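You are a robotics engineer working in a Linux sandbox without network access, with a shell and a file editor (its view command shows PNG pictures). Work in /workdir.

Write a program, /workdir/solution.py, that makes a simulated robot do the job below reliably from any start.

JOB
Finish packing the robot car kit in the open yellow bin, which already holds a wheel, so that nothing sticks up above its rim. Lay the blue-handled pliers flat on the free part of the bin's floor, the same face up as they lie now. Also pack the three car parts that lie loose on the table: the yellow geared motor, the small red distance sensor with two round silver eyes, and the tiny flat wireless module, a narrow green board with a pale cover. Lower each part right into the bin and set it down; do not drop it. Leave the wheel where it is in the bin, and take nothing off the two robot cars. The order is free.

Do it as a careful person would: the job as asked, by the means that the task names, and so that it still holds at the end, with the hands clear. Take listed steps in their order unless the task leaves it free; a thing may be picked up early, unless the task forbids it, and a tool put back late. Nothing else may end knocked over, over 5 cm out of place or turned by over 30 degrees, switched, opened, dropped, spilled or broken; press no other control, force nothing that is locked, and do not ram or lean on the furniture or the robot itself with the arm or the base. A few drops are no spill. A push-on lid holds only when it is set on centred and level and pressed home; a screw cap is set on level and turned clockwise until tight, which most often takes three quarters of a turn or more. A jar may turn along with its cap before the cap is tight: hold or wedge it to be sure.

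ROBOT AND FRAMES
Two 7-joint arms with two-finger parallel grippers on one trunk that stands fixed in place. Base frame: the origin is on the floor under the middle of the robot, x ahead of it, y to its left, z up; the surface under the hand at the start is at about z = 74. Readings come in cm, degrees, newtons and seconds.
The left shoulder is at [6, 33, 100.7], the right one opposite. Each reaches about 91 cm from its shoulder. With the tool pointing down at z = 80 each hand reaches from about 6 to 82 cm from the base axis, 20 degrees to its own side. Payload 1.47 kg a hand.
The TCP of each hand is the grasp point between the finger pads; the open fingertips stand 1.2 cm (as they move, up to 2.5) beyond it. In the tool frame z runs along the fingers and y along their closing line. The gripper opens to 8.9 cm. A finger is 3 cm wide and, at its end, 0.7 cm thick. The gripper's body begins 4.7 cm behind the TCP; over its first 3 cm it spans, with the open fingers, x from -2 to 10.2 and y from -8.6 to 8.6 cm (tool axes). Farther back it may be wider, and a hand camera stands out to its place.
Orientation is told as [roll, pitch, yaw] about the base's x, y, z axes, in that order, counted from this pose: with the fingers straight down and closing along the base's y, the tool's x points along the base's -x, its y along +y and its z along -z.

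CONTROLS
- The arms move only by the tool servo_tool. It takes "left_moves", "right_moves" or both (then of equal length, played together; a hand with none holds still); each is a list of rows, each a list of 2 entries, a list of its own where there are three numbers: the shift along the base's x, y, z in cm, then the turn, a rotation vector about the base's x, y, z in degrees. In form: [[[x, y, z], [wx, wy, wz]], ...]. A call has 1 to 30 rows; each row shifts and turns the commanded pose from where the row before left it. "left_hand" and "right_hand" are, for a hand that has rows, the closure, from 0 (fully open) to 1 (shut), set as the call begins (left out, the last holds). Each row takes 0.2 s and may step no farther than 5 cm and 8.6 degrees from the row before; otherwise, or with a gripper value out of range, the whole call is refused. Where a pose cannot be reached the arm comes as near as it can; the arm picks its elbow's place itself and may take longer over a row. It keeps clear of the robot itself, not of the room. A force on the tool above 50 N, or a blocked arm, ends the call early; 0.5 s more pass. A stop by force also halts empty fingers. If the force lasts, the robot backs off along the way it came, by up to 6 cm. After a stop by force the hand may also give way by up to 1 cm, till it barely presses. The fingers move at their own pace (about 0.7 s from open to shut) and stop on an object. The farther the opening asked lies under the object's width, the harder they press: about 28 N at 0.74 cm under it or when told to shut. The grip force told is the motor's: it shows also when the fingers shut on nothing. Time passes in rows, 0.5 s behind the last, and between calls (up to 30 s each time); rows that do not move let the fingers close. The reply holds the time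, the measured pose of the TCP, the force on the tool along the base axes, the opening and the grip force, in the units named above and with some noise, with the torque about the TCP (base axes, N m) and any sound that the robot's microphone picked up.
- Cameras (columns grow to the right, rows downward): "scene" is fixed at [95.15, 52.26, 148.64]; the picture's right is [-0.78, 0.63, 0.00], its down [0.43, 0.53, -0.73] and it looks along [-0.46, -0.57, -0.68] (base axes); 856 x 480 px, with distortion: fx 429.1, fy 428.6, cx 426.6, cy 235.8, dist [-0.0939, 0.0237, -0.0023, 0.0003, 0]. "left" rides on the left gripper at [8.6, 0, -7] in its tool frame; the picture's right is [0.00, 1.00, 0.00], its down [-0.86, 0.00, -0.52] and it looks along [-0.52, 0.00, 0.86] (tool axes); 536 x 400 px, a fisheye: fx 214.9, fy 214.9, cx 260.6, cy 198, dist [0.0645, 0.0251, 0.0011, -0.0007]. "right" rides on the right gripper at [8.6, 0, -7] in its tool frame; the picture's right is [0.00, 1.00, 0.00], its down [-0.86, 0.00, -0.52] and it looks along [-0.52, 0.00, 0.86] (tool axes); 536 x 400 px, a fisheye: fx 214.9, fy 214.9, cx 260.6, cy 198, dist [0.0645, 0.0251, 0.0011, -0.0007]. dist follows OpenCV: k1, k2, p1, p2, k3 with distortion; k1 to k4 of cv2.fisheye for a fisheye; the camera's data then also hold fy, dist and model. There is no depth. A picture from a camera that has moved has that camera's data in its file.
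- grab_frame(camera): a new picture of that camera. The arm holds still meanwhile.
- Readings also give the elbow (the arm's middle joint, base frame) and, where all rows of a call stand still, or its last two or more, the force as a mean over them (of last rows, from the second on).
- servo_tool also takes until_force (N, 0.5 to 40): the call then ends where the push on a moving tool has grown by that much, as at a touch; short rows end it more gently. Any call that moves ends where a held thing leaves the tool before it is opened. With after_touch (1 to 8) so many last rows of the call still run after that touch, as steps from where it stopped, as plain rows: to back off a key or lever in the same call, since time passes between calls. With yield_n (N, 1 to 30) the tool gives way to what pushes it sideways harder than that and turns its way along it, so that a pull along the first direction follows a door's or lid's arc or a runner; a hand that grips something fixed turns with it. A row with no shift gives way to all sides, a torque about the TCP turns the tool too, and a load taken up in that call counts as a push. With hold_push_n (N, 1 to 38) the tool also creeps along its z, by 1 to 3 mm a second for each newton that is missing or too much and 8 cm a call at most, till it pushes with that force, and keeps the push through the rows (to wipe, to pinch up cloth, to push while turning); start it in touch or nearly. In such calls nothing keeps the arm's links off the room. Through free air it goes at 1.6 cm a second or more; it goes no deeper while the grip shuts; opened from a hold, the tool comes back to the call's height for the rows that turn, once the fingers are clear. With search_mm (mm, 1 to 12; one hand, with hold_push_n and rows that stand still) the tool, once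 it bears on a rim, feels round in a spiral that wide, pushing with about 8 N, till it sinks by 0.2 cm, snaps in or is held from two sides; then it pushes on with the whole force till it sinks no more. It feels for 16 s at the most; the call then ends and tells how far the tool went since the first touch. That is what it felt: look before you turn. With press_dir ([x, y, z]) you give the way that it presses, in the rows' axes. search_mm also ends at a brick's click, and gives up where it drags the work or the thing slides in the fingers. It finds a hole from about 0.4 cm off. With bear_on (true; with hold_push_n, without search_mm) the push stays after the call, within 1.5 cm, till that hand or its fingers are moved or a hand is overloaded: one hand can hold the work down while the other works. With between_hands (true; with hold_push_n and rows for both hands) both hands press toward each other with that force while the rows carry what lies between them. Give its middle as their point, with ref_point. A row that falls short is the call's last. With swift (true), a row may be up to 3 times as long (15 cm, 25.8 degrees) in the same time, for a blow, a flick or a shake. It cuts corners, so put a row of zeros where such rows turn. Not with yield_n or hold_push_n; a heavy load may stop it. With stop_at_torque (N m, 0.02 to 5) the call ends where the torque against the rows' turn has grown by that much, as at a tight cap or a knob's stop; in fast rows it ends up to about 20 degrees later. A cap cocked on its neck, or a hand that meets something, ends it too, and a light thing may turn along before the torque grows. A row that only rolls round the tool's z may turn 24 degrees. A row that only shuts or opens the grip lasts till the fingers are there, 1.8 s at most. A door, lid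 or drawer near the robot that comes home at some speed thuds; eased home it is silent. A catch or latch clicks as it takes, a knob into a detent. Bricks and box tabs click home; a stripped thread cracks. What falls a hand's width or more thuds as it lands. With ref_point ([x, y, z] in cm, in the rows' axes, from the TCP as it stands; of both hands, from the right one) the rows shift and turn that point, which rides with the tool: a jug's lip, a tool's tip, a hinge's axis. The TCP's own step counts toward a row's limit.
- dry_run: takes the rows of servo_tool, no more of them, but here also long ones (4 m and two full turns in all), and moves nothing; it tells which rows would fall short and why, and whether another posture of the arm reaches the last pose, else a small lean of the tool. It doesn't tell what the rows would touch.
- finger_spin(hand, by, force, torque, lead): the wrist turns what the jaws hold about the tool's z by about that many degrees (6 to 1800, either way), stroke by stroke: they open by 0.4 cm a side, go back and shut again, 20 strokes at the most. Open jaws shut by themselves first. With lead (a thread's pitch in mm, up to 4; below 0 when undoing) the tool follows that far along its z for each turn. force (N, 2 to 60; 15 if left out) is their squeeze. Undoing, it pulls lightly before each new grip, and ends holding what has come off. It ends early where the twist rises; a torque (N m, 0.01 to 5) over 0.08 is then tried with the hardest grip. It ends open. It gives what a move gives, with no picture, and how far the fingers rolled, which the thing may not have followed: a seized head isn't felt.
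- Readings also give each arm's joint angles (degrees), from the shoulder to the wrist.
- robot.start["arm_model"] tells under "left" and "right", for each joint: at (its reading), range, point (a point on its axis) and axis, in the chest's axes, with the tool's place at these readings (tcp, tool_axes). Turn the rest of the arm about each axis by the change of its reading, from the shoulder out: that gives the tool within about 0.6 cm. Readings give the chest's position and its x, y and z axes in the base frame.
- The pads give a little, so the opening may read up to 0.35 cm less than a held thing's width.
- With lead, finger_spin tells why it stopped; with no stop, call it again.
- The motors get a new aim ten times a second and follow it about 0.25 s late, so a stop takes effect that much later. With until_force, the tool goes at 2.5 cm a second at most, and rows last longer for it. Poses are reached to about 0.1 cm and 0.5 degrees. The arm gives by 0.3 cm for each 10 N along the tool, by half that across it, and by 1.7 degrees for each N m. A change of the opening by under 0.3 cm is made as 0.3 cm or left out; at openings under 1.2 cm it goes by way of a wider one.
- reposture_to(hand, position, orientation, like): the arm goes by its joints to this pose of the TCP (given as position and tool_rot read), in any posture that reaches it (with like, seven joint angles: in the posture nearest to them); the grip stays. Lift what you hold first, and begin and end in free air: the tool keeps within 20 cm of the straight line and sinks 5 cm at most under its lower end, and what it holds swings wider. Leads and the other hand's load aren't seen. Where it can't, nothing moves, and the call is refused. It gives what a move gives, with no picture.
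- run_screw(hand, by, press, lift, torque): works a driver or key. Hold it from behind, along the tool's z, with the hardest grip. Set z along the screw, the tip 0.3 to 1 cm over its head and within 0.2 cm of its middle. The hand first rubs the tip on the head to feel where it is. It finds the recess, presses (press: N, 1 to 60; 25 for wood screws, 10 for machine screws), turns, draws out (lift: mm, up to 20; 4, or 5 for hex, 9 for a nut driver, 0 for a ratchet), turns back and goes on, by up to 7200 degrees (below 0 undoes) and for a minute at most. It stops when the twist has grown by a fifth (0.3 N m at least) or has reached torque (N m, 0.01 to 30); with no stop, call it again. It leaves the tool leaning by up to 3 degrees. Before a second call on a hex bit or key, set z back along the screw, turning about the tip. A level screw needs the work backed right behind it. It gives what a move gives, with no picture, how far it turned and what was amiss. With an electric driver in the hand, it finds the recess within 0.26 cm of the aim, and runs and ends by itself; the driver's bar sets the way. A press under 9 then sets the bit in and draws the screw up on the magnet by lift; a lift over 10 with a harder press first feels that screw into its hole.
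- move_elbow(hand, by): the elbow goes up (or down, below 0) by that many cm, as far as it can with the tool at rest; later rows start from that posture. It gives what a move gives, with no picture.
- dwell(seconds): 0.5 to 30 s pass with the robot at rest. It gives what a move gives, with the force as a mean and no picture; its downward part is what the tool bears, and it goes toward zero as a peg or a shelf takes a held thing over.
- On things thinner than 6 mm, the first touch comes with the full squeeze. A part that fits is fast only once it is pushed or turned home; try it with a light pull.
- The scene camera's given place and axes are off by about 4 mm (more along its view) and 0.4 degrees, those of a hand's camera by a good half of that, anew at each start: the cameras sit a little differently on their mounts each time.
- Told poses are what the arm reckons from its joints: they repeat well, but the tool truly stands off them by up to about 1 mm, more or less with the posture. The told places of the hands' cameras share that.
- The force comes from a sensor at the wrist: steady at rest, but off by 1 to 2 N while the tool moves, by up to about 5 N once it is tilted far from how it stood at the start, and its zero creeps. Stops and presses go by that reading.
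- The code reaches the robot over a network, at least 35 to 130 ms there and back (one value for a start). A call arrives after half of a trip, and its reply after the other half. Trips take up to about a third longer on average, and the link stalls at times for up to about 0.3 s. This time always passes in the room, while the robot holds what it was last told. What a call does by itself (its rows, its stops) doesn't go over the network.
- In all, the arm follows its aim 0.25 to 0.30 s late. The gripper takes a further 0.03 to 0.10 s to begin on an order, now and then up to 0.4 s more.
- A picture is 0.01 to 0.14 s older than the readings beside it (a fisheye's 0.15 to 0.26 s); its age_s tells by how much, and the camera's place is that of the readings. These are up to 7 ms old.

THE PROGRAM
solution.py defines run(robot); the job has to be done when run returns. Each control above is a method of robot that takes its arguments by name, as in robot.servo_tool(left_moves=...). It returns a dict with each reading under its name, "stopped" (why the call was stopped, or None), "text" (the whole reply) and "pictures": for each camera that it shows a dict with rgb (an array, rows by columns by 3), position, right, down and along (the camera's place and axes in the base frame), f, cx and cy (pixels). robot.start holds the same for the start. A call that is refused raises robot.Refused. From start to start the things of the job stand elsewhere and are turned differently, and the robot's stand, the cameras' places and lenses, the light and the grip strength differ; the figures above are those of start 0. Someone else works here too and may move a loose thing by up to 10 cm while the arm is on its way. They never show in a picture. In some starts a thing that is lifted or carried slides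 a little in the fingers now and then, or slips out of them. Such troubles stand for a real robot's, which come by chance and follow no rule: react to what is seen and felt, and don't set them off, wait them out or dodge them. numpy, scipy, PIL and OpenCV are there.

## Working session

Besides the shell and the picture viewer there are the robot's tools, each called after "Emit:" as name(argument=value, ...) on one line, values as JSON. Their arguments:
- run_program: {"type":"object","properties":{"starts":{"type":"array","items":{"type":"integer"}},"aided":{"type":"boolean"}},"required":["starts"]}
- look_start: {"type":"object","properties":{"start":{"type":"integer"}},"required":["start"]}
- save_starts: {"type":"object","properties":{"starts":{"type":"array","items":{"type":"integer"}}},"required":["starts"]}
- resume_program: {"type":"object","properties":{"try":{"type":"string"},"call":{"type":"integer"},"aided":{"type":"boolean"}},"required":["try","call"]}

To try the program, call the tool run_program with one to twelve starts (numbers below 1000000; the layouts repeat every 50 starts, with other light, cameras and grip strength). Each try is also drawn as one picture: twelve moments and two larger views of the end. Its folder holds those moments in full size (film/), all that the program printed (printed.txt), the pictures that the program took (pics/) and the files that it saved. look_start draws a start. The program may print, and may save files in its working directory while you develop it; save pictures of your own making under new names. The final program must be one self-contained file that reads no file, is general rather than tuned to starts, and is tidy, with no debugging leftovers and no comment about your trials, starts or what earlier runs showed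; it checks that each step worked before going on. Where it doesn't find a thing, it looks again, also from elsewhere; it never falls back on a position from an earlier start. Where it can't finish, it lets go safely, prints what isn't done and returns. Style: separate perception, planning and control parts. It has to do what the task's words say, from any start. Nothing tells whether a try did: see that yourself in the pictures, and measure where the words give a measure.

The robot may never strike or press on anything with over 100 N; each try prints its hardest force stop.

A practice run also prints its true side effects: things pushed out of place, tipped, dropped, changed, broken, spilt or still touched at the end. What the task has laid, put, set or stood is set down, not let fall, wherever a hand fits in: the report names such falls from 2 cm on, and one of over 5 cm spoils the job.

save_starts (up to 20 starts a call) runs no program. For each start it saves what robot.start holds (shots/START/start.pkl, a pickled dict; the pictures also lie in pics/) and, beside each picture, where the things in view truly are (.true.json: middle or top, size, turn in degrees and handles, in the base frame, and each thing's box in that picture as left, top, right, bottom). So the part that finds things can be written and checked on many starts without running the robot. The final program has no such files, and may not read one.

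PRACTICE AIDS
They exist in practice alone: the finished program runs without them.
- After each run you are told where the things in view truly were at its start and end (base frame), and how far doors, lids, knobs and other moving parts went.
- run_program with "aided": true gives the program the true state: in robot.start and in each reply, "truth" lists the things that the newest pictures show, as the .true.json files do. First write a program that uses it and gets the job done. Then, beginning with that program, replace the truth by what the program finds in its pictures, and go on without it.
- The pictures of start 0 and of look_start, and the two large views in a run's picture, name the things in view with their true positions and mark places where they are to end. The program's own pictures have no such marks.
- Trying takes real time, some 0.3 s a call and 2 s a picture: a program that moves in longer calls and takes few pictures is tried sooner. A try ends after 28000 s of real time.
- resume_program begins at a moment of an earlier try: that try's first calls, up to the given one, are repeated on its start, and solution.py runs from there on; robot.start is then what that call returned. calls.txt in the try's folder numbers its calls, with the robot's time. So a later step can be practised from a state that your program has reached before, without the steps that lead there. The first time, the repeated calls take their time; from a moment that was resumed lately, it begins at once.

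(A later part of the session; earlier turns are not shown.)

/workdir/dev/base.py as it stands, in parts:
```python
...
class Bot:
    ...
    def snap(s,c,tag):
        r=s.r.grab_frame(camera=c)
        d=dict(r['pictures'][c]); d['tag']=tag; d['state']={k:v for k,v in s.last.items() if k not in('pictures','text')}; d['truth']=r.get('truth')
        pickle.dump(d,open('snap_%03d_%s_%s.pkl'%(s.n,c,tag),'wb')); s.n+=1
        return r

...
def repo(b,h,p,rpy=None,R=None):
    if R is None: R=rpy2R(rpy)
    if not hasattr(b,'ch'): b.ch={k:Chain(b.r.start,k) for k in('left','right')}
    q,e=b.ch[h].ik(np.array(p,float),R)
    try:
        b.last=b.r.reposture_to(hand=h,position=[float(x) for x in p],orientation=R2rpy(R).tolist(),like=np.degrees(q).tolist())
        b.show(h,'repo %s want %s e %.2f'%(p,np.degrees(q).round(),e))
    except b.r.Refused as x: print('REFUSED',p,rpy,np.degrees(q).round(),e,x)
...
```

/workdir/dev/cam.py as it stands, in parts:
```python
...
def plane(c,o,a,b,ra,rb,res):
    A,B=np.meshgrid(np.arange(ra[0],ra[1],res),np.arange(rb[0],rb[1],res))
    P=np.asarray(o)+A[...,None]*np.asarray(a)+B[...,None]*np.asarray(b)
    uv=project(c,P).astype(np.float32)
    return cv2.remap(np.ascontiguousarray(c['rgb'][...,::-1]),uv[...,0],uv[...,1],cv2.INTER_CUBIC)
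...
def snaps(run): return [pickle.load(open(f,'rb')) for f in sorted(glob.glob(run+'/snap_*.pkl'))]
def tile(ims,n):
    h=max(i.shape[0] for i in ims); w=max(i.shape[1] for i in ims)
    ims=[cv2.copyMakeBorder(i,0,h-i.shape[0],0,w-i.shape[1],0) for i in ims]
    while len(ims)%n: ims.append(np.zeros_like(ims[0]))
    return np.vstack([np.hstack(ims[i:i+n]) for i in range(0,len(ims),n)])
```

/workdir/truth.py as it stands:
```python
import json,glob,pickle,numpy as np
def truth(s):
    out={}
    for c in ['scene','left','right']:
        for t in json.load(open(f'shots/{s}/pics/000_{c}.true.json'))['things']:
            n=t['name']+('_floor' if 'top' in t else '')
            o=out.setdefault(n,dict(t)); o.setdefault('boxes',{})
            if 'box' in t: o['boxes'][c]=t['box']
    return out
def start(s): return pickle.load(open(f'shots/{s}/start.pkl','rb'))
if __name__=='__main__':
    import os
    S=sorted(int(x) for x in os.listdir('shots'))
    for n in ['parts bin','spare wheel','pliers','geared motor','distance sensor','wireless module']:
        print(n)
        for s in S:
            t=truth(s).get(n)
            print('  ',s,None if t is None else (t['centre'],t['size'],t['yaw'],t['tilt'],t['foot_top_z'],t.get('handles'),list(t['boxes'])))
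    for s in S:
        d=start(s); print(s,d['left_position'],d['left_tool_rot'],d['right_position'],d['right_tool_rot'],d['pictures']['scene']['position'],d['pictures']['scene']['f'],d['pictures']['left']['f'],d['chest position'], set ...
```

View /tmp/a.png

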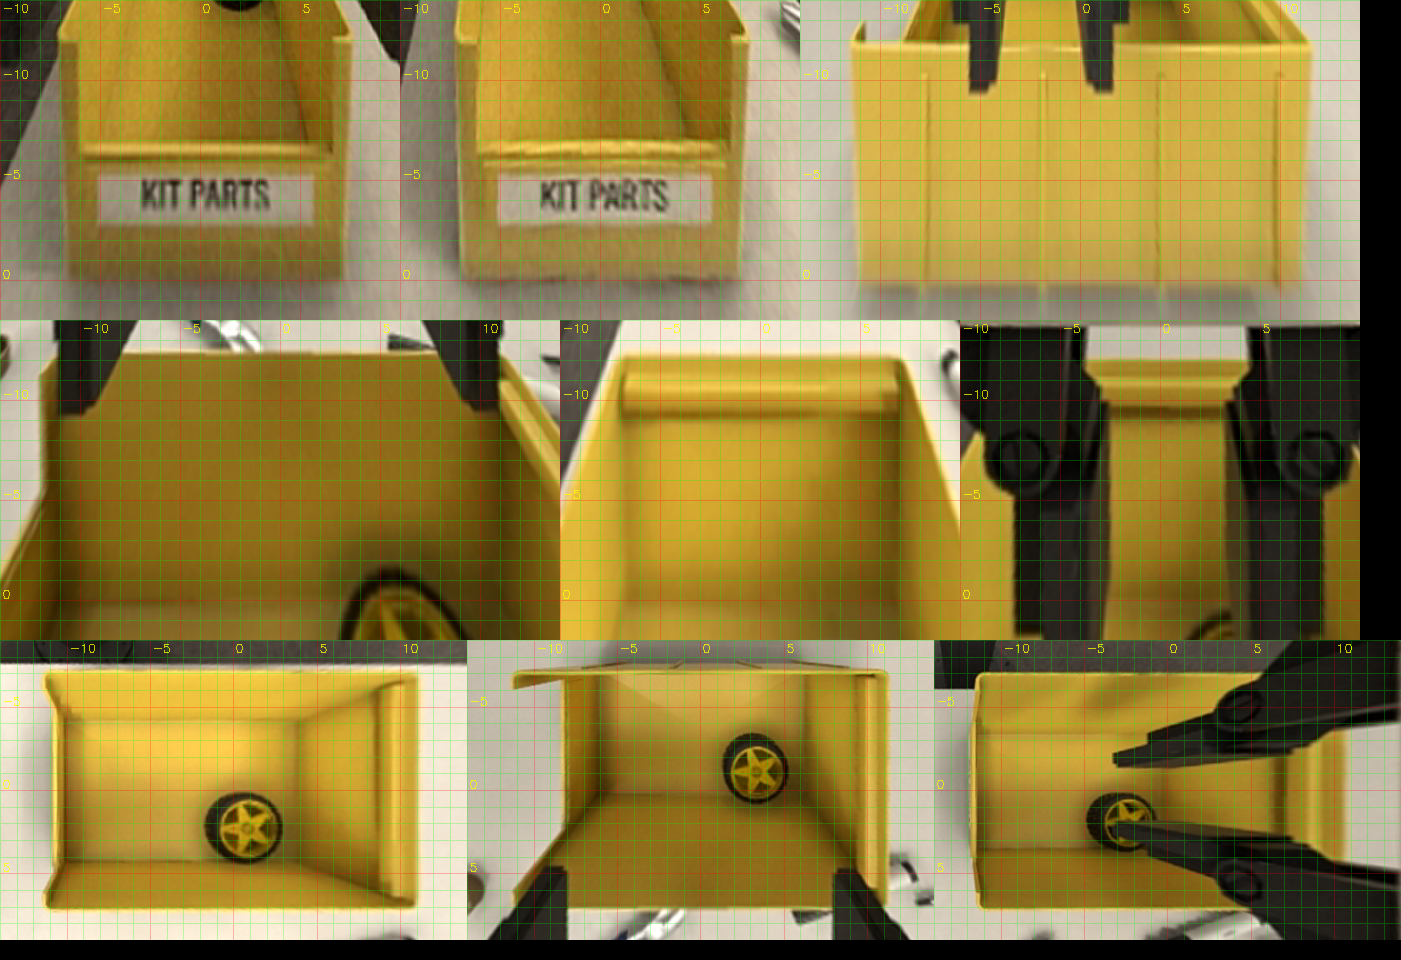

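```bash
cd /workdir/dev; cat > fit.py <<'E'
import numpy as np
from scipy.spatial.transform import Rotation as Rot
from scipy.optimize import minimize
R0=np.diag([-1.,1.,-1.])
def tipz(w): return 1.35+np.sqrt(5.5**2-(w/2-.9)**2)-4.2
def seg(a,b,n=None):
    a,b=np.array(a,float),np.array(b,float); n=n or int(np.linalg.norm(a-b)/0.5)+2
    return a+np.linspace(0,1,n)[:,None]*(b-a)
def ring(pts): return np.vstack([seg(pts[i],pts[(i+1)%len(pts)]) for i in range(len(pts))])
def hand(w):
    P=[]; t=tipz(w); hw=5.3+0.42*w; kz=-3.6-0.25*w
    for s in(-1,1):
        for x in(-1.5,1.5):
            P+=[seg([x,s*(w/2+.7),t],[x,s*(w/2+.7),t-1]),seg([x,s*(w/2+1.4),t-1],[x,s*(w/2+1.4),t-4])]
        for x in(-.6,.6):
            P+=[seg([x,s*(w/2+1.4),t-4],[x,s*hw,kz]),seg([x,s*hw,kz],[x,s*5,kz-2.3])]
    for z in np.arange(-4.6,-15.6,-.5):
        u=(-4.6-z)/10.5; a=-2-1.7*u; b=3+.7*u; h=5.25-.55*u*u; c=0.8+1.7*u
        P.append(ring([[a,h-c,z],[a+c,h,z],[b-c,h,z],[b,h-c,z],[b,c-h,z],[b-c,-h,z],[a+c,-h,z],[a,c-h,z]]))
    for y in(-1.6,0,1.6): P.append(ring([[-5.7,y,-8],[-3,y,-8],[-3,y,-11.6],[-5.7,y,-11.6]]))
    for y in(-1.3,0,1.3): P.append(ring([[7.4,y,-7.5],[9.6,y,-6.3],[10.9,y,-8.3],[8.9,y,-9.5]]))
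    P.append(seg([3.6,0,-11.3],[8,0,-8.4]))
    P=np.vstack(P); P[:,2]-=t
    return P
BOX=np.array([[6.9,7.5,-11.6,11.6,-1,12.3],[-7.5,-6.9,-11.6,11.6,-1,12.3],[-7,7,11.05,11.6,-1,12.3],[-7,7,9.3,11.1,9.5,11.3],[-7,7,-11.7,-11.05,-1,6.8],[6.3,7.2,-11.7,-11,0,12.5],[-7.2,-6.3,-11.7,-11,0,12.5]])
lo=BOX[:,0::2].copy();hi=BOX[:,1::2].copy()
def clear(W):
    q=np.maximum(lo-W[:,None],W[:,None]-hi)
    d=np.linalg.norm(np.maximum(q,0),axis=2)+np.minimum(q.max(2),0)
    a=np.hypot(W[:,0]-3.4,W[:,1]-5.5)-3.3; b=W[:,2]-2.9
    return min(d.min(),np.maximum(a,b).min())
def ori(yaw,tilt,lean): return Rot.from_euler('ZYX',[yaw,tilt,lean],degrees=True).as_matrix()@R0
def clr(P,x,y,yaw,tilt,lean,z=0.5):
    W=P@ori(yaw,tilt,lean).T; W[:,2]-=W[:,2].min()
    return clear(W+[x,y,z])
if __name__=='__main__':
    P=hand(2.4); print(len(P))
    import itertools
    for x in (0,1,2,3,4,5):
        for y in (-8.5,-6,-3,0):
            out=[]
            for yaws in ([90],[60,75,105,120],[270],[240,255,285,300],[0,20,340,160,180,200]):
                best=max((clr(P,x,y,a,t,l),a,t,l) for a in yaws for t in (-20,-10,0,10,20,25,30) for l in ((-15,-10,-5,0,5,10,15) if yaws[0] else (0,)))
                out.append('%5.2f %3d %3d %3d'%best)
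            print(x,y,' | '.join(out))
E
time python3 fit.py
```

```text
1836
0 -8.5  0.59  90  10   0 |  0.72 120  30  15 |  0.59 270 -10   0 |  0.61 255 -20   5 | -0.23 180  10   0
0 -6  0.59  90  10   0 |  0.97 120   0   0 |  0.59 270  10   0 |  0.69 240 -10  10 | -0.08 340 -10   0
0 -3  0.59  90  10   0 |  0.93 120  20  10 |  0.59 270  10   0 |  0.93 240  20 -10 |  0.21 180 -10   0
0 0  0.59  90 -10   0 |  0.81  60  10  -5 |  0.59 270  10   0 |  0.93 240  20 -10 |  0.21   0 -10   0
1 -8.5  0.50  90  20 -10 |  0.68  75  25 -15 |  0.50 270   0  10 |  0.60 255 -20  15 | -0.23 180  10   0
1 -6  0.50  90  20 -10 |  0.99 120  25   5 |  0.50 270  10  10 |  0.99 240   0  10 | -0.04 200   0   0
1 -3  0.50  90  20 -10 |  1.14 120 -10 -15 |  0.50 270  10  10 |  0.99 240  25  -5 |  0.49 180 -10   0
1 0  0.50  90   0 -10 |  0.58  75 -10  -5 |  0.50 270  10  10 |  0.99 240  25  -5 |  0.01 160   0   0
2 -8.5  0.58  90  10 -15 |  0.49 105  20 -10 |  0.58 270 -10  15 |  0.52 255   0  15 | -0.17  20 -20   0
2 -6  0.58  90   0 -15 |  0.93 120  10 -10 |  0.58 270   0  15 |  0.93 240  10  10 | -0.04 200   0   0
2 -3  0.58  90   0 -15 |  0.88 120  20  -5 |  0.58 270   0  15 |  0.93 240  10  10 |  0.75 180   0   0
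2 0  0.58  90   0 -15 |  0.47  75   0 -15 |  0.58 270  10  15 |  0.71 240  20   5 | -0.11 160   0   0
3 -8.5 -0.18  90  30 -15 |  0.41 120  30  -5 | -0.18 270   0  15 |  0.31 285 -20  15 | -0.17 200  20   0
3 -6 -0.18  90  30 -15 |  0.61 120  20 -10 | -0.18 270  25  15 |  0.58 240  10  15 |  0.24 160  10   0
3 -3 -0.18  90  30 -15 |  0.61 120  20 -10 | -0.18 270  30  15 |  0.61 240  20  10 |  1.03 180  10   0
3 0 -0.18  90  20 -15 |  0.18  60 -20 -10 | -0.18 270  30  15 |  0.32 240  30   5 | -0.20 180   0   0
4 -8.5 -0.19  90 -10   5 |  0.25 120  30 -10 | -0.19 270  10  -5 | -0.21 300 -20  10 | -0.17 200  20   0
4 -6 -0.25  90  10 -10 |  0.35 120  25 -15 | -0.23 270  20  -5 |  0.29 240  25  15 |  0.45 160  20   0
4 -3 -0.25  90  10 -10 |  0.35 120  25 -15 | -0.25 270  10  10 |  0.35 240  25  15 |  1.20 180  10   0
4 0 -0.25  90  10 -10 | -0.11  60 -20 -15 | -0.25 270  10  10 |  0.01 240  30  10 | -0.18 180  20   0
5 -8.5 -0.24  90 -10   5 | -0.26  60   0  -5 | -0.26 270  30  -5 | -0.26 300  30  10 | -0.17 200  20   0
5 -6 -0.26  90 -20   5 | -0.24  60 -20  10 | -0.24 270  20  -5 | -0.23 240  30 -15 |  0.02 160  30   0
5 -3 -0.28  90   0  15 | -0.26  60   0  -5 | -0.28 270   0 -15 | -0.26 300   0   5 |  0.54 180  25   0
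5 0 -0.28  90   0  15 | -0.27 120  25 -15 | -0.28 270  25   0 | -0.26 300   0   5 | -0.03 200  30   0
real	0m16.853s
user	0m14.688s
sys	0m2.276s
```

```bash
cd /workdir; python3 -c "
import sys; sys.path.insert(0,'dev')
from cam import *
from truth import *
ims=[]
for s in range(20):
    d=start(s); t=truth(s); c=t['parts bin']['centre']
    im=plane(d['pictures']['scene'],[c[0],c[1],74.5],[0,1,0],[1,0,0],(-42,36),(8,56),0.19)
    for n in ['pliers','geared motor','distance sensor','wireless module']:
        p=t[n]['centre']; cv2.circle(im,(int((p[1]-c[1]+42)/.19),int((p[0]-c[0]-8)/.19)),20,(255,0,255),1)
    cv2.putText(im,str(s),(5,15),0,0.6,(0,255,0),2); ims.append(im)
cv2.imwrite('/tmp/a.png',tile(ims,4))
"
```

```text
(no output)
```

View /tmp/a.png

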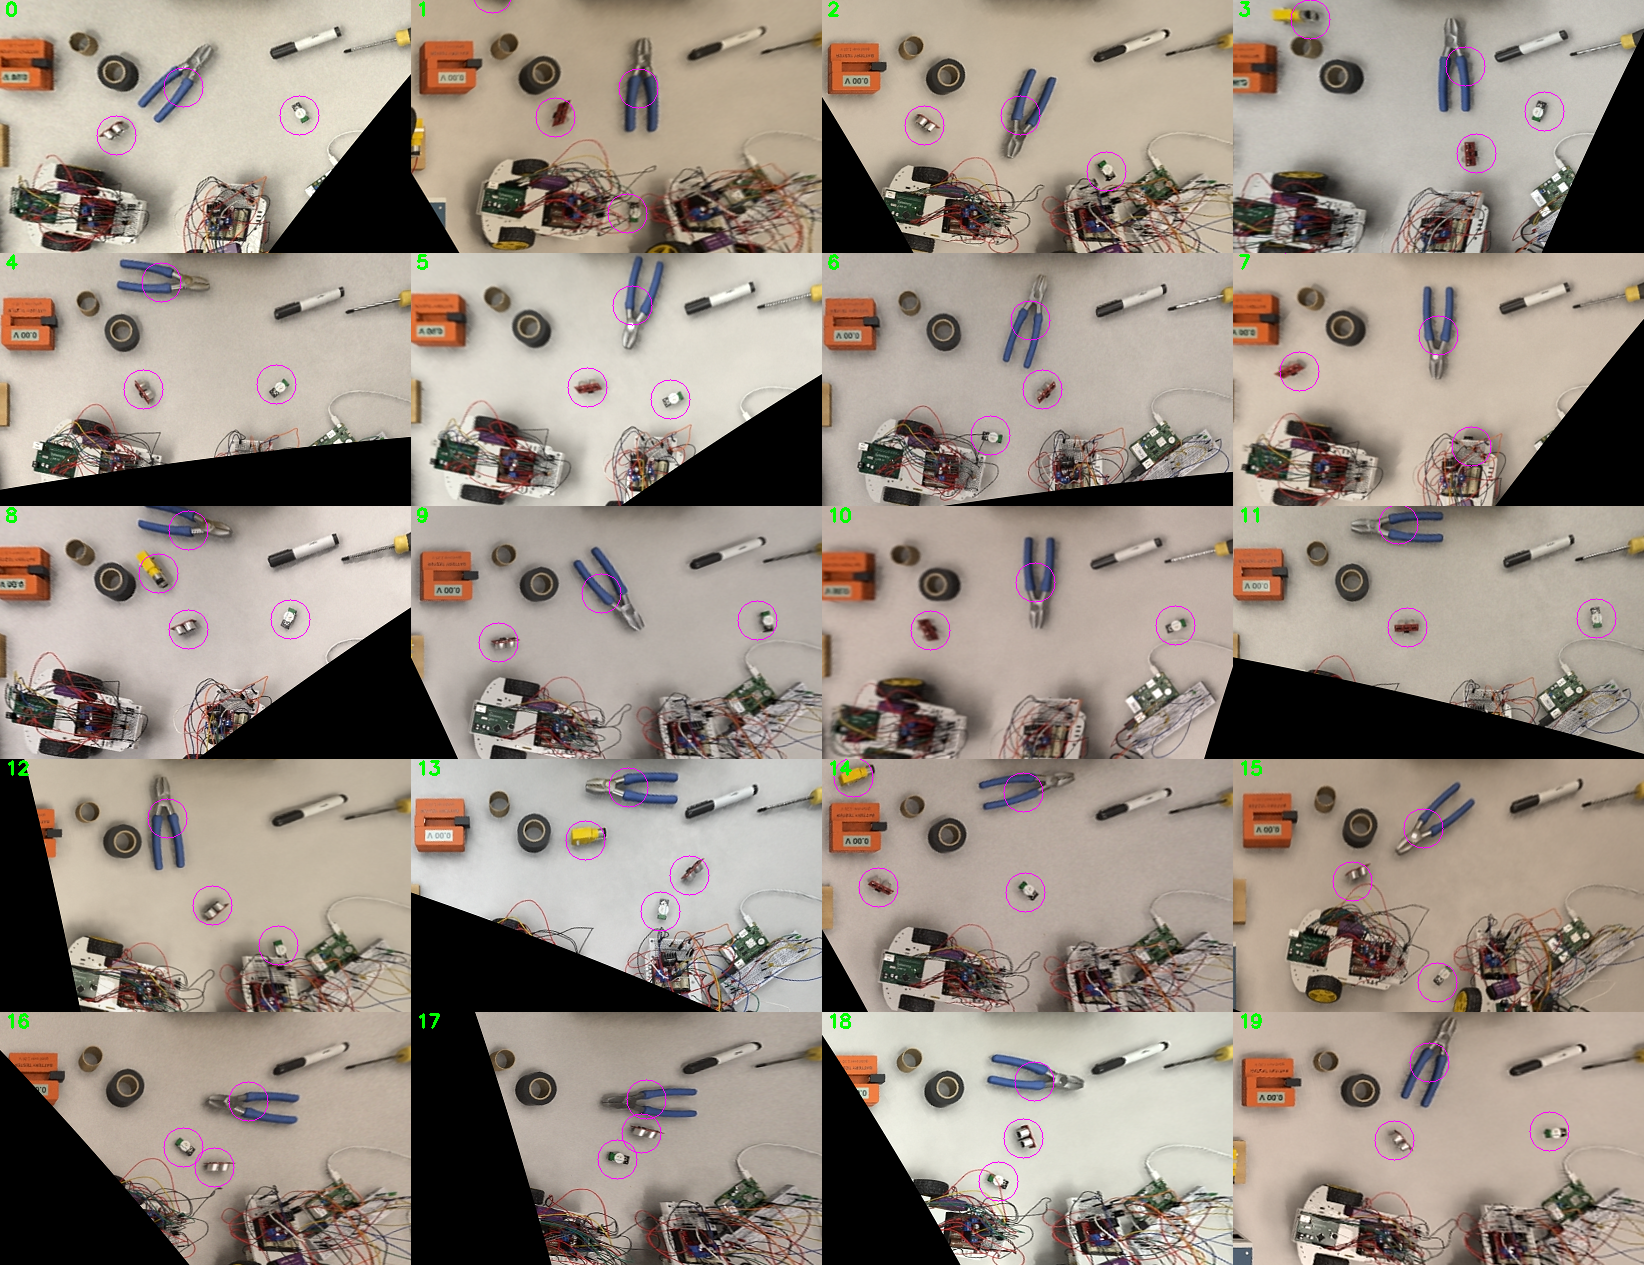

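```bash
cd /workdir
cat > solution.py <<'E'
import sys,os
sys.path.insert(0,'/workdir/dev')
def run(robot):
    from base import Bot, rpy2R, Rot, thing, R0
    import numpy as np
    b=Bot(robot); b.show=lambda *a:None
    def look(h,c,yaw,tilt,tag):
        R=Rot.from_euler('ZYX',[yaw,tilt,0],degrees=True).as_matrix()@R0
        p=np.array(c)-R@[8.6,0,-7]
        b.repo(h,p,R=R); return b.snap(h,tag)
    T={}
    def note(r):
        for t in r['truth']:
            if 'centre' in t: T[t['name']]=np.array(t['centre'])
    note(robot.start)
    sh={'left':np.array([6,33]),'right':np.array([6,-33])}
    b.repo('right',[28,-45,110],[0,0,-120])
    for h,sg in(('left',1),('right',-1)):
        for x,y in((50,36),(50,11),(80,11),(80,36)):
            az=np.degrees(np.arctan2(sg*y-sh[h][1],x-6))
            note(look(h,[x,sg*y,108],180+az,31,'survey'))
        for n in ['pliers','geared motor','distance sensor','wireless module']:
            p=T[n]
            if (p[1]>0)!=(h=='left'): continue
            d=p[:2]-sh[h]; r=np.linalg.norm(d); u=d/r; az=np.degrees(np.arctan2(d[1],d[0]))
            r=min(r,84)
            look(h,[*(sh[h]+u*r),101],180+az,31,n.split()[-1])
            v=np.array([-u[1],u[0]])
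            if n=='wireless module':
                for k in(-1,1): look(h,[*(sh[h]+u*(r-6)+v*10*k),103],180+az,31,n.split()[-1])
        if h=='left': b.repo('left',[28,45,110],[0,0,120])
    print(b.last['t'])
E
```

```text
(no output)
```

Emit:
run_program(starts=[1,2,7,15], aided=true)

```text
start 1: the program ran to its end; ended at 41 s after 30 calls; force stops 0; side effects: none; picture: runs/005_start1/film.png
truly, at the start (base frame, cm): pliers middle [55.8, 16.2, 74.8], turned 180.0 degrees; parts bin top [31.0, 15.0, 74.4], turned 0.0 degrees; wireless module middle [79.6, 14.2, 74.3], turned 12.0 degrees; parts bin middle [31.0, 15.0, 80.2], turned 0.0 degrees; geared motor middle [37.5, -11.6, 75.1], turned 157.0 degrees; distance sensor middle [61.4, 0.4, 74.9], turned 161.0 degrees; empty tape core middle [48.5, -10.5, 74.9], turned -90.0 degrees; tester plunger middle [52.5, -17.3, 75.9], slid to -0.0 (shut 0.0, open 0.8); insulating tape middle [54.0, -4.0, 74.9], turned -90.0 degrees; spare wheel middle [34.4, 20.5, 75.6], turned -90.0 degrees; battery tester middle [52.5, -21.5, 75.3], turned -90.0 degrees; marker pen middle [48.0, 31.0, 74.9], turned -70.0 degrees; rechargeable battery middle [50.5, -34.6, 75.1], turned 0.0 degrees
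truly, at the end (base frame, cm): pliers middle [55.8, 16.2, 74.8], turned 180.0 degrees; parts bin top [31.0, 15.0, 74.4], turned 0.0 degrees; wireless module middle [79.6, 14.2, 74.3], turned 12.0 degrees; parts bin middle [31.0, 15.0, 80.2], turned 0.0 degrees; geared motor middle [37.5, -11.6, 75.1], turned 157.0 degrees; distance sensor middle [61.4, 0.4, 74.9], turned 161.0 degrees; empty tape core middle [48.5, -10.5, 74.9], turned -90.0 degrees; tester plunger middle [52.5, -17.3, 75.9], slid to -0.0 (shut 0.0, open 0.8); battery tester middle [52.5, -21.5, 75.3], turned -90.0 degrees; insulating tape middle [54.0, -4.0, 74.9], turned -90.0 degrees; rechargeable battery middle [50.5, -34.6, 75.1], turned 0.0 degrees; rechargeable battery middle [51.1, -37.3, 75.1], turned 0.0 degrees; rechargeable battery middle [50.5, -40.0, 75.1], turned 0.0 degrees; blue battery tray middle [50.5, -40.0, 75.1], turned -90.0 degrees; alkaline battery middle [51.1, -42.7, 75.1], turned 0.0 degrees; spare wheel middle [34.4, 20.5, 75.6], turned -90.0 degrees
truly, parts that move: tester plunger slides from 0 (shut) to 8 (open) mm: -0 at the start, -0 to -0 on the way, -0 at the end; test wheel turns from 0 (shut) to 360 (open) degrees: -0 at the start, -0 to -0 on the way, -0 at the end; drive wheel turns from 0 (shut) to 360 (open) degrees: -0 at the start, -0 to -0 on the way, -0 at the end; run button slides from 0 (shut) to 2 (open) mm: -0 at the start, -0 to -0 on the way, -0 at the end; voltage dial turns from 0 (shut) to 270 (open) degrees: 0 at the start, 0 to 0 on the way, 0 at the end; supply switch turns from -12 (shut) to 12 (open) degrees: -12 at the start, -12 to -12 on the way, -12 at the end; station switch turns from -12 (shut) to 12 (open) degrees: -12 at the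 start, -12 to -12 on the way, -12 at the end
40.8

start 2: the program ran to its end; ended at 35 s after 30 calls; force stops 0; side effects: none; picture: runs/005_start2/film.png
truly, at the start (base frame, cm): pliers middle [80.9, 5.7, 74.8], turned -23.0 degrees; parts bin top [51.0, 10.0, 74.4], turned 0.0 degrees; wireless module middle [91.6, 22.0, 74.3], turned -131.0 degrees; parts bin middle [51.0, 10.0, 80.2], turned 0.0 degrees; geared motor middle [54.1, -30.4, 75.1], turned -66.0 degrees; distance sensor middle [82.8, -12.6, 74.9], turned 52.0 degrees; spare wheel middle [54.4, 15.5, 75.6], turned -90.0 degrees; marker pen middle [68.0, 26.0, 74.9], turned -70.0 degrees
truly, at the end (base frame, cm): pliers middle [80.9, 5.7, 74.8], turned -23.0 degrees; wireless module middle [91.6, 22.0, 74.3], turned -131.0 degrees; parts bin middle [51.0, 10.0, 80.2], turned 0.0 degrees; geared motor middle [54.1, -30.4, 75.1], turned -66.0 degrees; distance sensor middle [82.8, -12.6, 74.9], turned 52.0 degrees; insulating tape middle [74.0, -9.0, 74.9], turned -90.0 degrees; tester plunger middle [72.5, -22.3, 75.9], slid to -0.0 (shut 0.0, open 0.8); jumper wire middle [97.1, -12.5, 86.1]; jumper wire middle [95.0, -10.0, 80.9]; jumper wire middle [97.5, -12.8, 85.4]; empty tape core middle [68.5, -15.5, 74.9], turned -90.0 degrees; jumper wire middle [95.2, -10.4, 80.3]; drive wheel middle [93.1, -13.9, 77.3], turned to -0.0 degrees (shut 0.0, open 360.0); jumper wire middle [98.2, -13.2, 85.3]; jumper wire middle [97.8, -13.6, 83.7]; parked car block battery middle [95.9, -12.0, 80.0], turned -84.0 degrees
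truly, parts that move: kitchen scale tare button slides from 0 (shut) to 2 (open) mm: -0 at the start, -0 to -0 on the way, -0 at the end; tester plunger slides from 0 (shut) to 8 (open) mm: -0 at the start, -0 to -0 on the way, -0 at the end; test wheel turns from 0 (shut) to 360 (open) degrees: -0 at the start, -0 to -0 on the way, -0 at the end; drive wheel turns from 0 (shut) to 360 (open) degrees: -0 at the start, -0 to -0 on the way, -0 at the end
35.0

start 7: the program ran to its end; ended at 37 s after 30 calls; force stops 0; side effects: none; picture: runs/005_start7/film.png
truly, at the start (base frame, cm): pliers middle [54.6, 12.1, 74.8], turned -1.0 degrees; parts bin top [31.0, 15.0, 74.4], turned 0.0 degrees; wireless module middle [75.8, 18.4, 74.3], turned 10.0 degrees; parts bin middle [31.0, 15.0, 80.2], turned 0.0 degrees; geared motor middle [35.1, -17.1, 75.1], turned -50.0 degrees; distance sensor middle [61.5, -14.4, 74.9], turned -67.0 degrees; spare wheel middle [34.4, 20.5, 75.6], turned -90.0 degrees; empty tape core middle [48.5, -10.5, 74.9], turned -90.0 degrees; tester plunger middle [52.5, -17.3, 75.9], slid to -0.0 (shut 0.0, open 0.8); insulating tape middle [54.0, -4.0, 74.9], turned -90.0 degrees; marker pen middle [48.0, 31.0, 74.9], turned -70.0 degrees; battery tester middle [52.5, -21.5, 75.3], turned -90.0 degrees
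truly, at the end (base frame, cm): pliers middle [54.6, 12.1, 74.8], turned -1.0 degrees; parts bin top [31.0, 15.0, 74.4], turned 0.0 degrees; wireless module middle [75.8, 18.4, 74.3], turned 10.0 degrees; parts bin middle [31.0, 15.0, 80.2], turned 0.0 degrees; geared motor middle [35.1, -17.1, 75.1], turned -50.0 degrees; distance sensor middle [61.5, -14.4, 74.9], turned -67.0 degrees; tester plunger middle [52.5, -17.3, 75.9], slid to -0.0 (shut 0.0, open 0.8); battery tester middle [52.5, -21.5, 75.3], turned -90.0 degrees; empty tape core middle [48.5, -10.5, 74.9], turned -90.0 degrees; insulating tape middle [54.0, -4.0, 74.9], turned -90.0 degrees; jumper wire middle [77.1, -7.5, 86.1]; drive wheel middle [73.1, -8.9, 77.3], turned to -0.0 degrees (shut 0.0, open 360.0); jumper wire middle [77.5, -7.9, 85.4]; jumper wire middle [77.8, -8.6, 83.7]; test wheel middle [65.5, -32.6, 79.0], turned to -0.0 degrees (shut 0.0, open 360.0); jumper wire middle [78.2, -8.2, 85.3]
truly, parts that move: tester plunger slides from 0 (shut) to 8 (open) mm: -0 at the start, -0 to -0 on the way, -0 at the end; test wheel turns from 0 (shut) to 360 (open) degrees: -0 at the start, -0 to -0 on the way, -0 at the end; drive wheel turns from 0 (shut) to 360 (open) degrees: -0 at the start, -0 to -0 on the way, -0 at the end; voltage dial turns from 0 (shut) to 270 (open) degrees: 0 at the start, 0 to 0 on the way, 0 at the end; supply switch turns from -12 (shut) to 12 (open) degrees: -12 at the start, -12 to -12 on the way, -12 at the end; station switch turns from -12 (shut) to 12 (open) degrees: -12 at the start, -12 to -12 on the way, -12 at the end
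REFUSED [ 31.79482152 -18.90592226  90.57050145] None [ -1. -71.  45. 178.  64.  46. -39.] 0.0006871324852449302 it found no way there; nothing moved
37.2

start 15: the program ran to its end; ended at 39 s after 30 calls; force stops 0; side effects: none; picture: runs/005_start15/film.png
truly, at the start (base frame, cm): pliers middle [52.2, 9.1, 74.8], turned -49.0 degrees; parts bin top [31.0, 15.0, 74.4], turned 0.0 degrees; wireless module middle [81.4, 11.9, 74.3], turned 153.0 degrees; parts bin middle [31.0, 15.0, 80.2], turned 0.0 degrees; geared motor middle [29.4, -20.4, 75.1], turned -42.0 degrees; distance sensor middle [62.3, -4.3, 74.9], turned 109.0 degrees; empty tape core middle [48.5, -10.5, 74.9], turned -90.0 degrees; spare wheel middle [34.4, 20.5, 75.6], turned -90.0 degrees; tester plunger middle [52.5, -17.3, 75.9], slid to -0.0 (shut 0.0, open 0.8); insulating tape middle [54.0, -4.0, 74.9], turned -90.0 degrees; battery tester middle [52.5, -21.5, 75.3], turned -90.0 degrees; marker pen middle [48.0, 31.0, 74.9], turned -70.0 degrees
truly, at the end (base frame, cm): pliers middle [52.2, 9.1, 74.8], turned -49.0 degrees; wireless module middle [81.4, 11.9, 74.3], turned 153.0 degrees; parts bin middle [31.0, 15.0, 80.2], turned 0.0 degrees; geared motor middle [29.4, -20.4, 75.1], turned -42.0 degrees; distance sensor middle [62.3, -4.3, 74.9], turned 109.0 degrees; insulating tape middle [54.0, -4.0, 74.9], turned -90.0 degrees; jumper wire middle [77.1, -7.5, 86.1]; jumper wire middle [75.0, -5.0, 80.9]; jumper wire middle [75.2, -5.4, 80.3]; empty tape core middle [48.5, -10.5, 74.9], turned -90.0 degrees; jumper wire middle [77.5, -7.8, 85.4]; tester plunger middle [52.5, -17.3, 75.9], slid to -0.0 (shut 0.0, open 0.8); drive wheel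 middle [73.1, -8.9, 77.3], turned to -0.0 degrees (shut 0.0, open 360.0); parked car block battery middle [75.9, -7.0, 80.0], turned -84.0 degrees; jumper wire middle [78.2, -8.2, 85.3]; jumper wire middle [77.8, -8.6, 83.7]
truly, parts that move: tester plunger slides from 0 (shut) to 8 (open) mm: -0 at the start, -0 to -0 on the way, -0 at the end; test wheel turns from 0 (shut) to 360 (open) degrees: -0 at the start, -0 to -0 on the way, -0 at the end; drive wheel turns from 0 (shut) to 360 (open) degrees: -0 at the start, -0 to -0 on the way, -0 at the end; run button slides from 0 (shut) to 2 (open) mm: -0 at the start, -0 to -0 on the way, -0 at the end; voltage dial turns from 0 (shut) to 270 (open) degrees: 0 at the start, 0 to 0 on the way, 0 at the end; supply switch turns from -12 (shut) to 12 (open) degrees: -12 at the start, -12 to -12 on the way, -12 at the end; station switch turns from -12 (shut) to 12 (open) degrees: -12 at the start, -12 to -12 on the way, -12 at the end
39.2
```

```bash
cd /workdir; ls runs
```

```text
002_start0
003_start0
004_start0
005_start1
005_start15
005_start2
005_start7
```

```bash
cd /workdir/dev; python3 -c "
from cam import *
import sys; sys.path.insert(0,'..'); import os; os.chdir('..')
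from truth import *
ims=[]
for s in (1,15,7,2):
    S=[v for v in snaps('runs/005_start%d'%s) if v['tag']=='module']; c=truth(s)['wireless module']['centre']
    for v in S:
        ims.append(plane(v,[c[0],c[1],74.4],[0,1,0],[1,0,0],(-17,17),(-12,12),0.06))
cv2.imwrite('/tmp/a.png',tile(ims,3))
"
```

```text
(no output)
```

View /tmp/a.png

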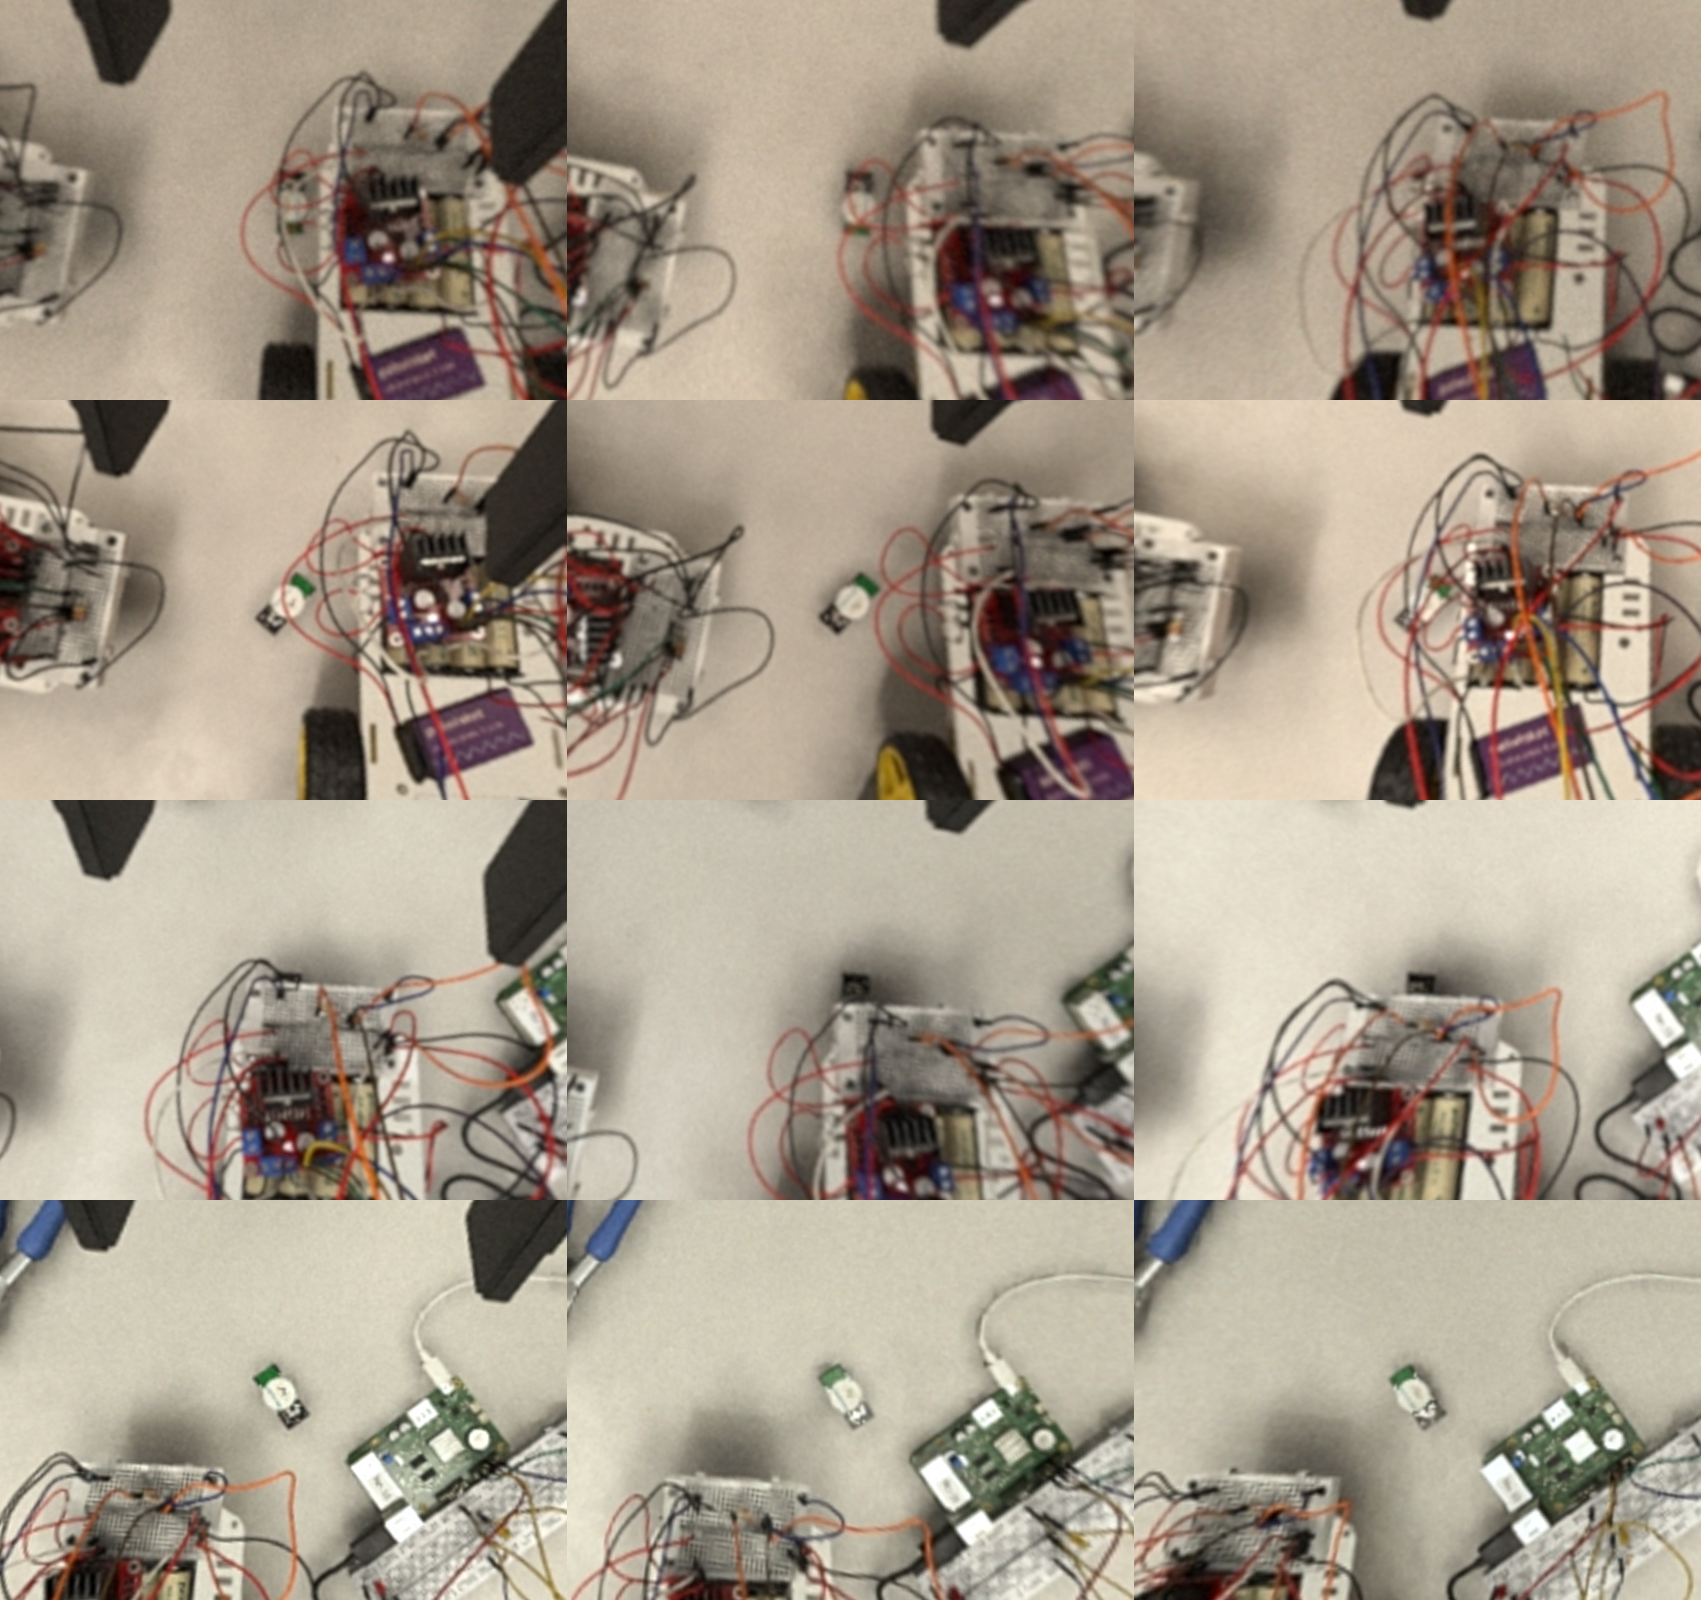

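```bash
cd /workdir/dev; python3 -c "
from cam import *
seen={}
for s in (1,15,7):
  for v in snaps('../runs/005_start%d'%s):
    for t in v['truth']:
        if 'centre' in t and t['centre'][0]>62: seen[(t['name'],tuple(np.round(t['centre'])))]=t
for k,t in sorted(seen.items()):
    if -25<t['centre'][1]<50 and 'module' not in k[0]: print(t['name'],t['centre'],t.get('size'),t.get('yaw'),t.get('foot_top_z'))
"
cd ..; cat > solution.py <<'E'
import sys,os
sys.path.insert(0,'/workdir/dev')
def run(robot):
    from base import Bot, rpy2R, Rot, thing, R0
    import numpy as np
    b=Bot(robot); b.show=lambda *a:None
    def look(h,c,yaw,tilt,tag):
        R=Rot.from_euler('ZYX',[yaw,tilt,0],degrees=True).as_matrix()@R0
        p=np.array(c)-R@[8.6,0,-7]
        b.repo(h,p,R=R); return b.snap(h,tag)
    b.repo('right',[28,-45,110],[0,0,-120])
    look('left',[62,18,97],165,50,'a')
    look('left',[64,8,96],180,50,'a')
    look('left',[58,18,90],0,-15,'a')
    look('left',[58,8,86],0,-10,'a')
    look('left',[60,28,86],-25,-10,'a')
    look('left',[62,0,92],30,0,'a')
    b.repo('left',[28,45,110],[0,0,120])
    look('right',[70,-2,102],-260,0,'a')
    look('right',[78,2,100],-150,35,'a')
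E
```

```text
battery [81.8, 17.4, 80.1] [1.5, 5.0, 1.4] -92.0 [78.7, 81.5]
battery [81.9, 18.9, 80.1] [1.5, 5.0, 1.4] -92.0 [78.7, 81.5]
battery [81.9, 20.3, 80.1] [1.5, 5.0, 1.4] -92.0 [78.7, 81.4]
battery [82.0, 21.8, 80.1] [1.5, 5.0, 1.4] -92.0 [78.7, 81.4]
computer power plug [70.1, 36.2, 74.4] [1.1, 0.7, 1.6] -54.0 [74.1, 74.8]
distance sensor [62.3, -4.3, 74.9] [4.5, 1.7, 2.1] 109.0 [73.5, 76.2]
drive wheel [73.1, -8.9, 77.3] None None None
jumper wire [75.2, -5.4, 80.3] None None None
jumper wire [75.0, -5.0, 80.9] None None None
jumper wire [74.6, 41.1, 77.4] None None None
jumper wire [75.2, 42.3, 78.1] None None None
jumper wire [77.1, -7.5, 86.1] None None None
jumper wire [77.3, -1.3, 81.5] None None None
jumper wire [77.1, 37.7, 81.0] None None None
jumper wire [77.8, -8.6, 83.7] None None None
jumper wire [78.2, -8.2, 85.3] None None None
jumper wire [78.0, -0.3, 81.4] None None None
jumper wire [77.9, 17.3, 82.7] None None None
jumper wire [78.9, -7.9, 86.4] None None None
jumper wire [78.8, -7.5, 86.9] None None None
jumper wire [79.3, -1.5, 83.7] None None None
jumper wire [78.9, 15.6, 80.9] None None None
jumper wire [79.1, 34.8, 80.0] None None None
jumper wire [78.6, 39.5, 80.2] None None None
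jumper wire [79.3, 40.6, 81.2] None None None
jumper wire [79.6, -9.0, 82.3] None None None
jumper wire [80.3, -9.1, 82.6] None None None
jumper wire [80.5, 42.4, 81.5] None None None
jumper wire [81.1, 14.5, 80.1] None None None
jumper wire [81.1, 15.9, 84.3] None None None
jumper wire [80.9, 20.6, 83.6] None None None
jumper wire [82.3, 24.2, 80.1] None None None
jumper wire [83.5, 15.7, 79.7] None None None
jumper wire [85.0, 17.1, 85.9] None None None
jumper wire [85.2, 30.6, 82.8] None None None
jumper wire [86.4, 21.5, 88.6] None None None
jumper wire [85.6, 24.3, 87.2] None None None
jumper wire [87.4, 21.8, 87.0] None None None
jumper wire [87.4, 23.3, 89.4] None None None
jumper wire [90.3, 30.2, 86.3] None None None
parked car battery clip [76.4, -4.4, 80.0] [2.4, 1.3, 0.6] -81.0 [78.8, 81.2]
parked car block battery [75.9, -7.0, 80.0] [2.6, 1.7, 4.6] -84.0 [78.7, 81.3]
propped car motor driver [80.7, 18.5, 81.9] [4.3, 4.3, 2.6] -85.0 [80.0, 83.7]
run button [79.8, -11.7, 80.2] None None None
```

Emit:
run_program(starts=[7], aided=true)

```text
start 7: the program ran to its end; ended at 34 s after 18 calls; force stops 0; side effects: a nine volt was pushed out of place; car a was pushed out of place; jumper was pushed out of place; picture: runs/006_start7/film.png
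truly, at the start (base frame, cm): pliers middle [54.6, 12.1, 74.8], turned -1.0 degrees; parts bin top [31.0, 15.0, 74.4], turned 0.0 degrees; wireless module middle [75.8, 18.4, 74.3], turned 10.0 degrees; parts bin middle [31.0, 15.0, 80.2], turned 0.0 degrees; geared motor middle [35.1, -17.1, 75.1], turned -50.0 degrees; distance sensor middle [61.5, -14.4, 74.9], turned -67.0 degrees; spare wheel middle [34.4, 20.5, 75.6], turned -90.0 degrees; empty tape core middle [48.5, -10.5, 74.9], turned -90.0 degrees; tester plunger middle [52.5, -17.3, 75.9], slid to -0.0 (shut 0.0, open 0.8); insulating tape middle [54.0, -4.0, 74.9], turned -90.0 degrees; marker pen middle [48.0, 31.0, 74.9], turned -70.0 degrees; battery tester middle [52.5, -21.5, 75.3], turned -90.0 degrees
truly, at the end (base frame, cm): pliers middle [54.6, 12.1, 74.8], turned -1.0 degrees; parts bin top [31.0, 15.0, 74.4], turned 0.0 degrees; wireless module middle [75.8, 18.4, 74.3], turned 10.0 degrees; parts bin middle [31.0, 15.0, 80.2], turned 0.0 degrees; geared motor middle [35.1, -17.1, 75.1], turned -50.0 degrees; distance sensor middle [61.5, -14.4, 74.9], turned -67.0 degrees; jumper wire middle [76.6, -6.1, 83.7]; jumper wire middle [75.0, -5.3, 81.4]; jumper wire middle [74.5, -6.4, 81.5]; parked car motor driver middle [78.2, -7.8, 81.5], turned -166.0 degrees; jumper wire middle [77.8, -12.0, 86.9]; jumper wire middle [81.7, -6.6, 80.3]; battery middle [76.3, -8.4, 79.5], turned -176.0 degrees; battery middle [77.8, -8.2, 79.5], turned -176.0 degrees; jumper wire middle [76.0, -12.5, 86.1]; jumper wire middle [77.9, -12.4, 86.4]
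truly, parts that move: tester plunger slides from 0 (shut) to 8 (open) mm: -0 at the start, -0 to -0 on the way, -0 at the end; upload button slides from 0 (shut) to 1 (open) mm: -0 at the start, -0 to -0 on the way, -0 at the end
REFUSED [68.50662567  6.46934668 95.        ] None [ 32.  64.  -0.  23.   0.  87. 112.] 2.5117098369791595 it found no way there; nothing moved
```

```bash
cd /workdir/dev; python3 -c "
from cam import *
S=snaps('../runs/006_start7')
cv2.imwrite('/tmp/a.png',tile([cv2.resize(S[i]['rgb'][60:330,100:430,::-1],None,fx=1.7,fy=1.7,interpolation=cv2.INTER_CUBIC) for i in (0,2,3,4,5,6)],3))
"
```

```text
(no output)
```

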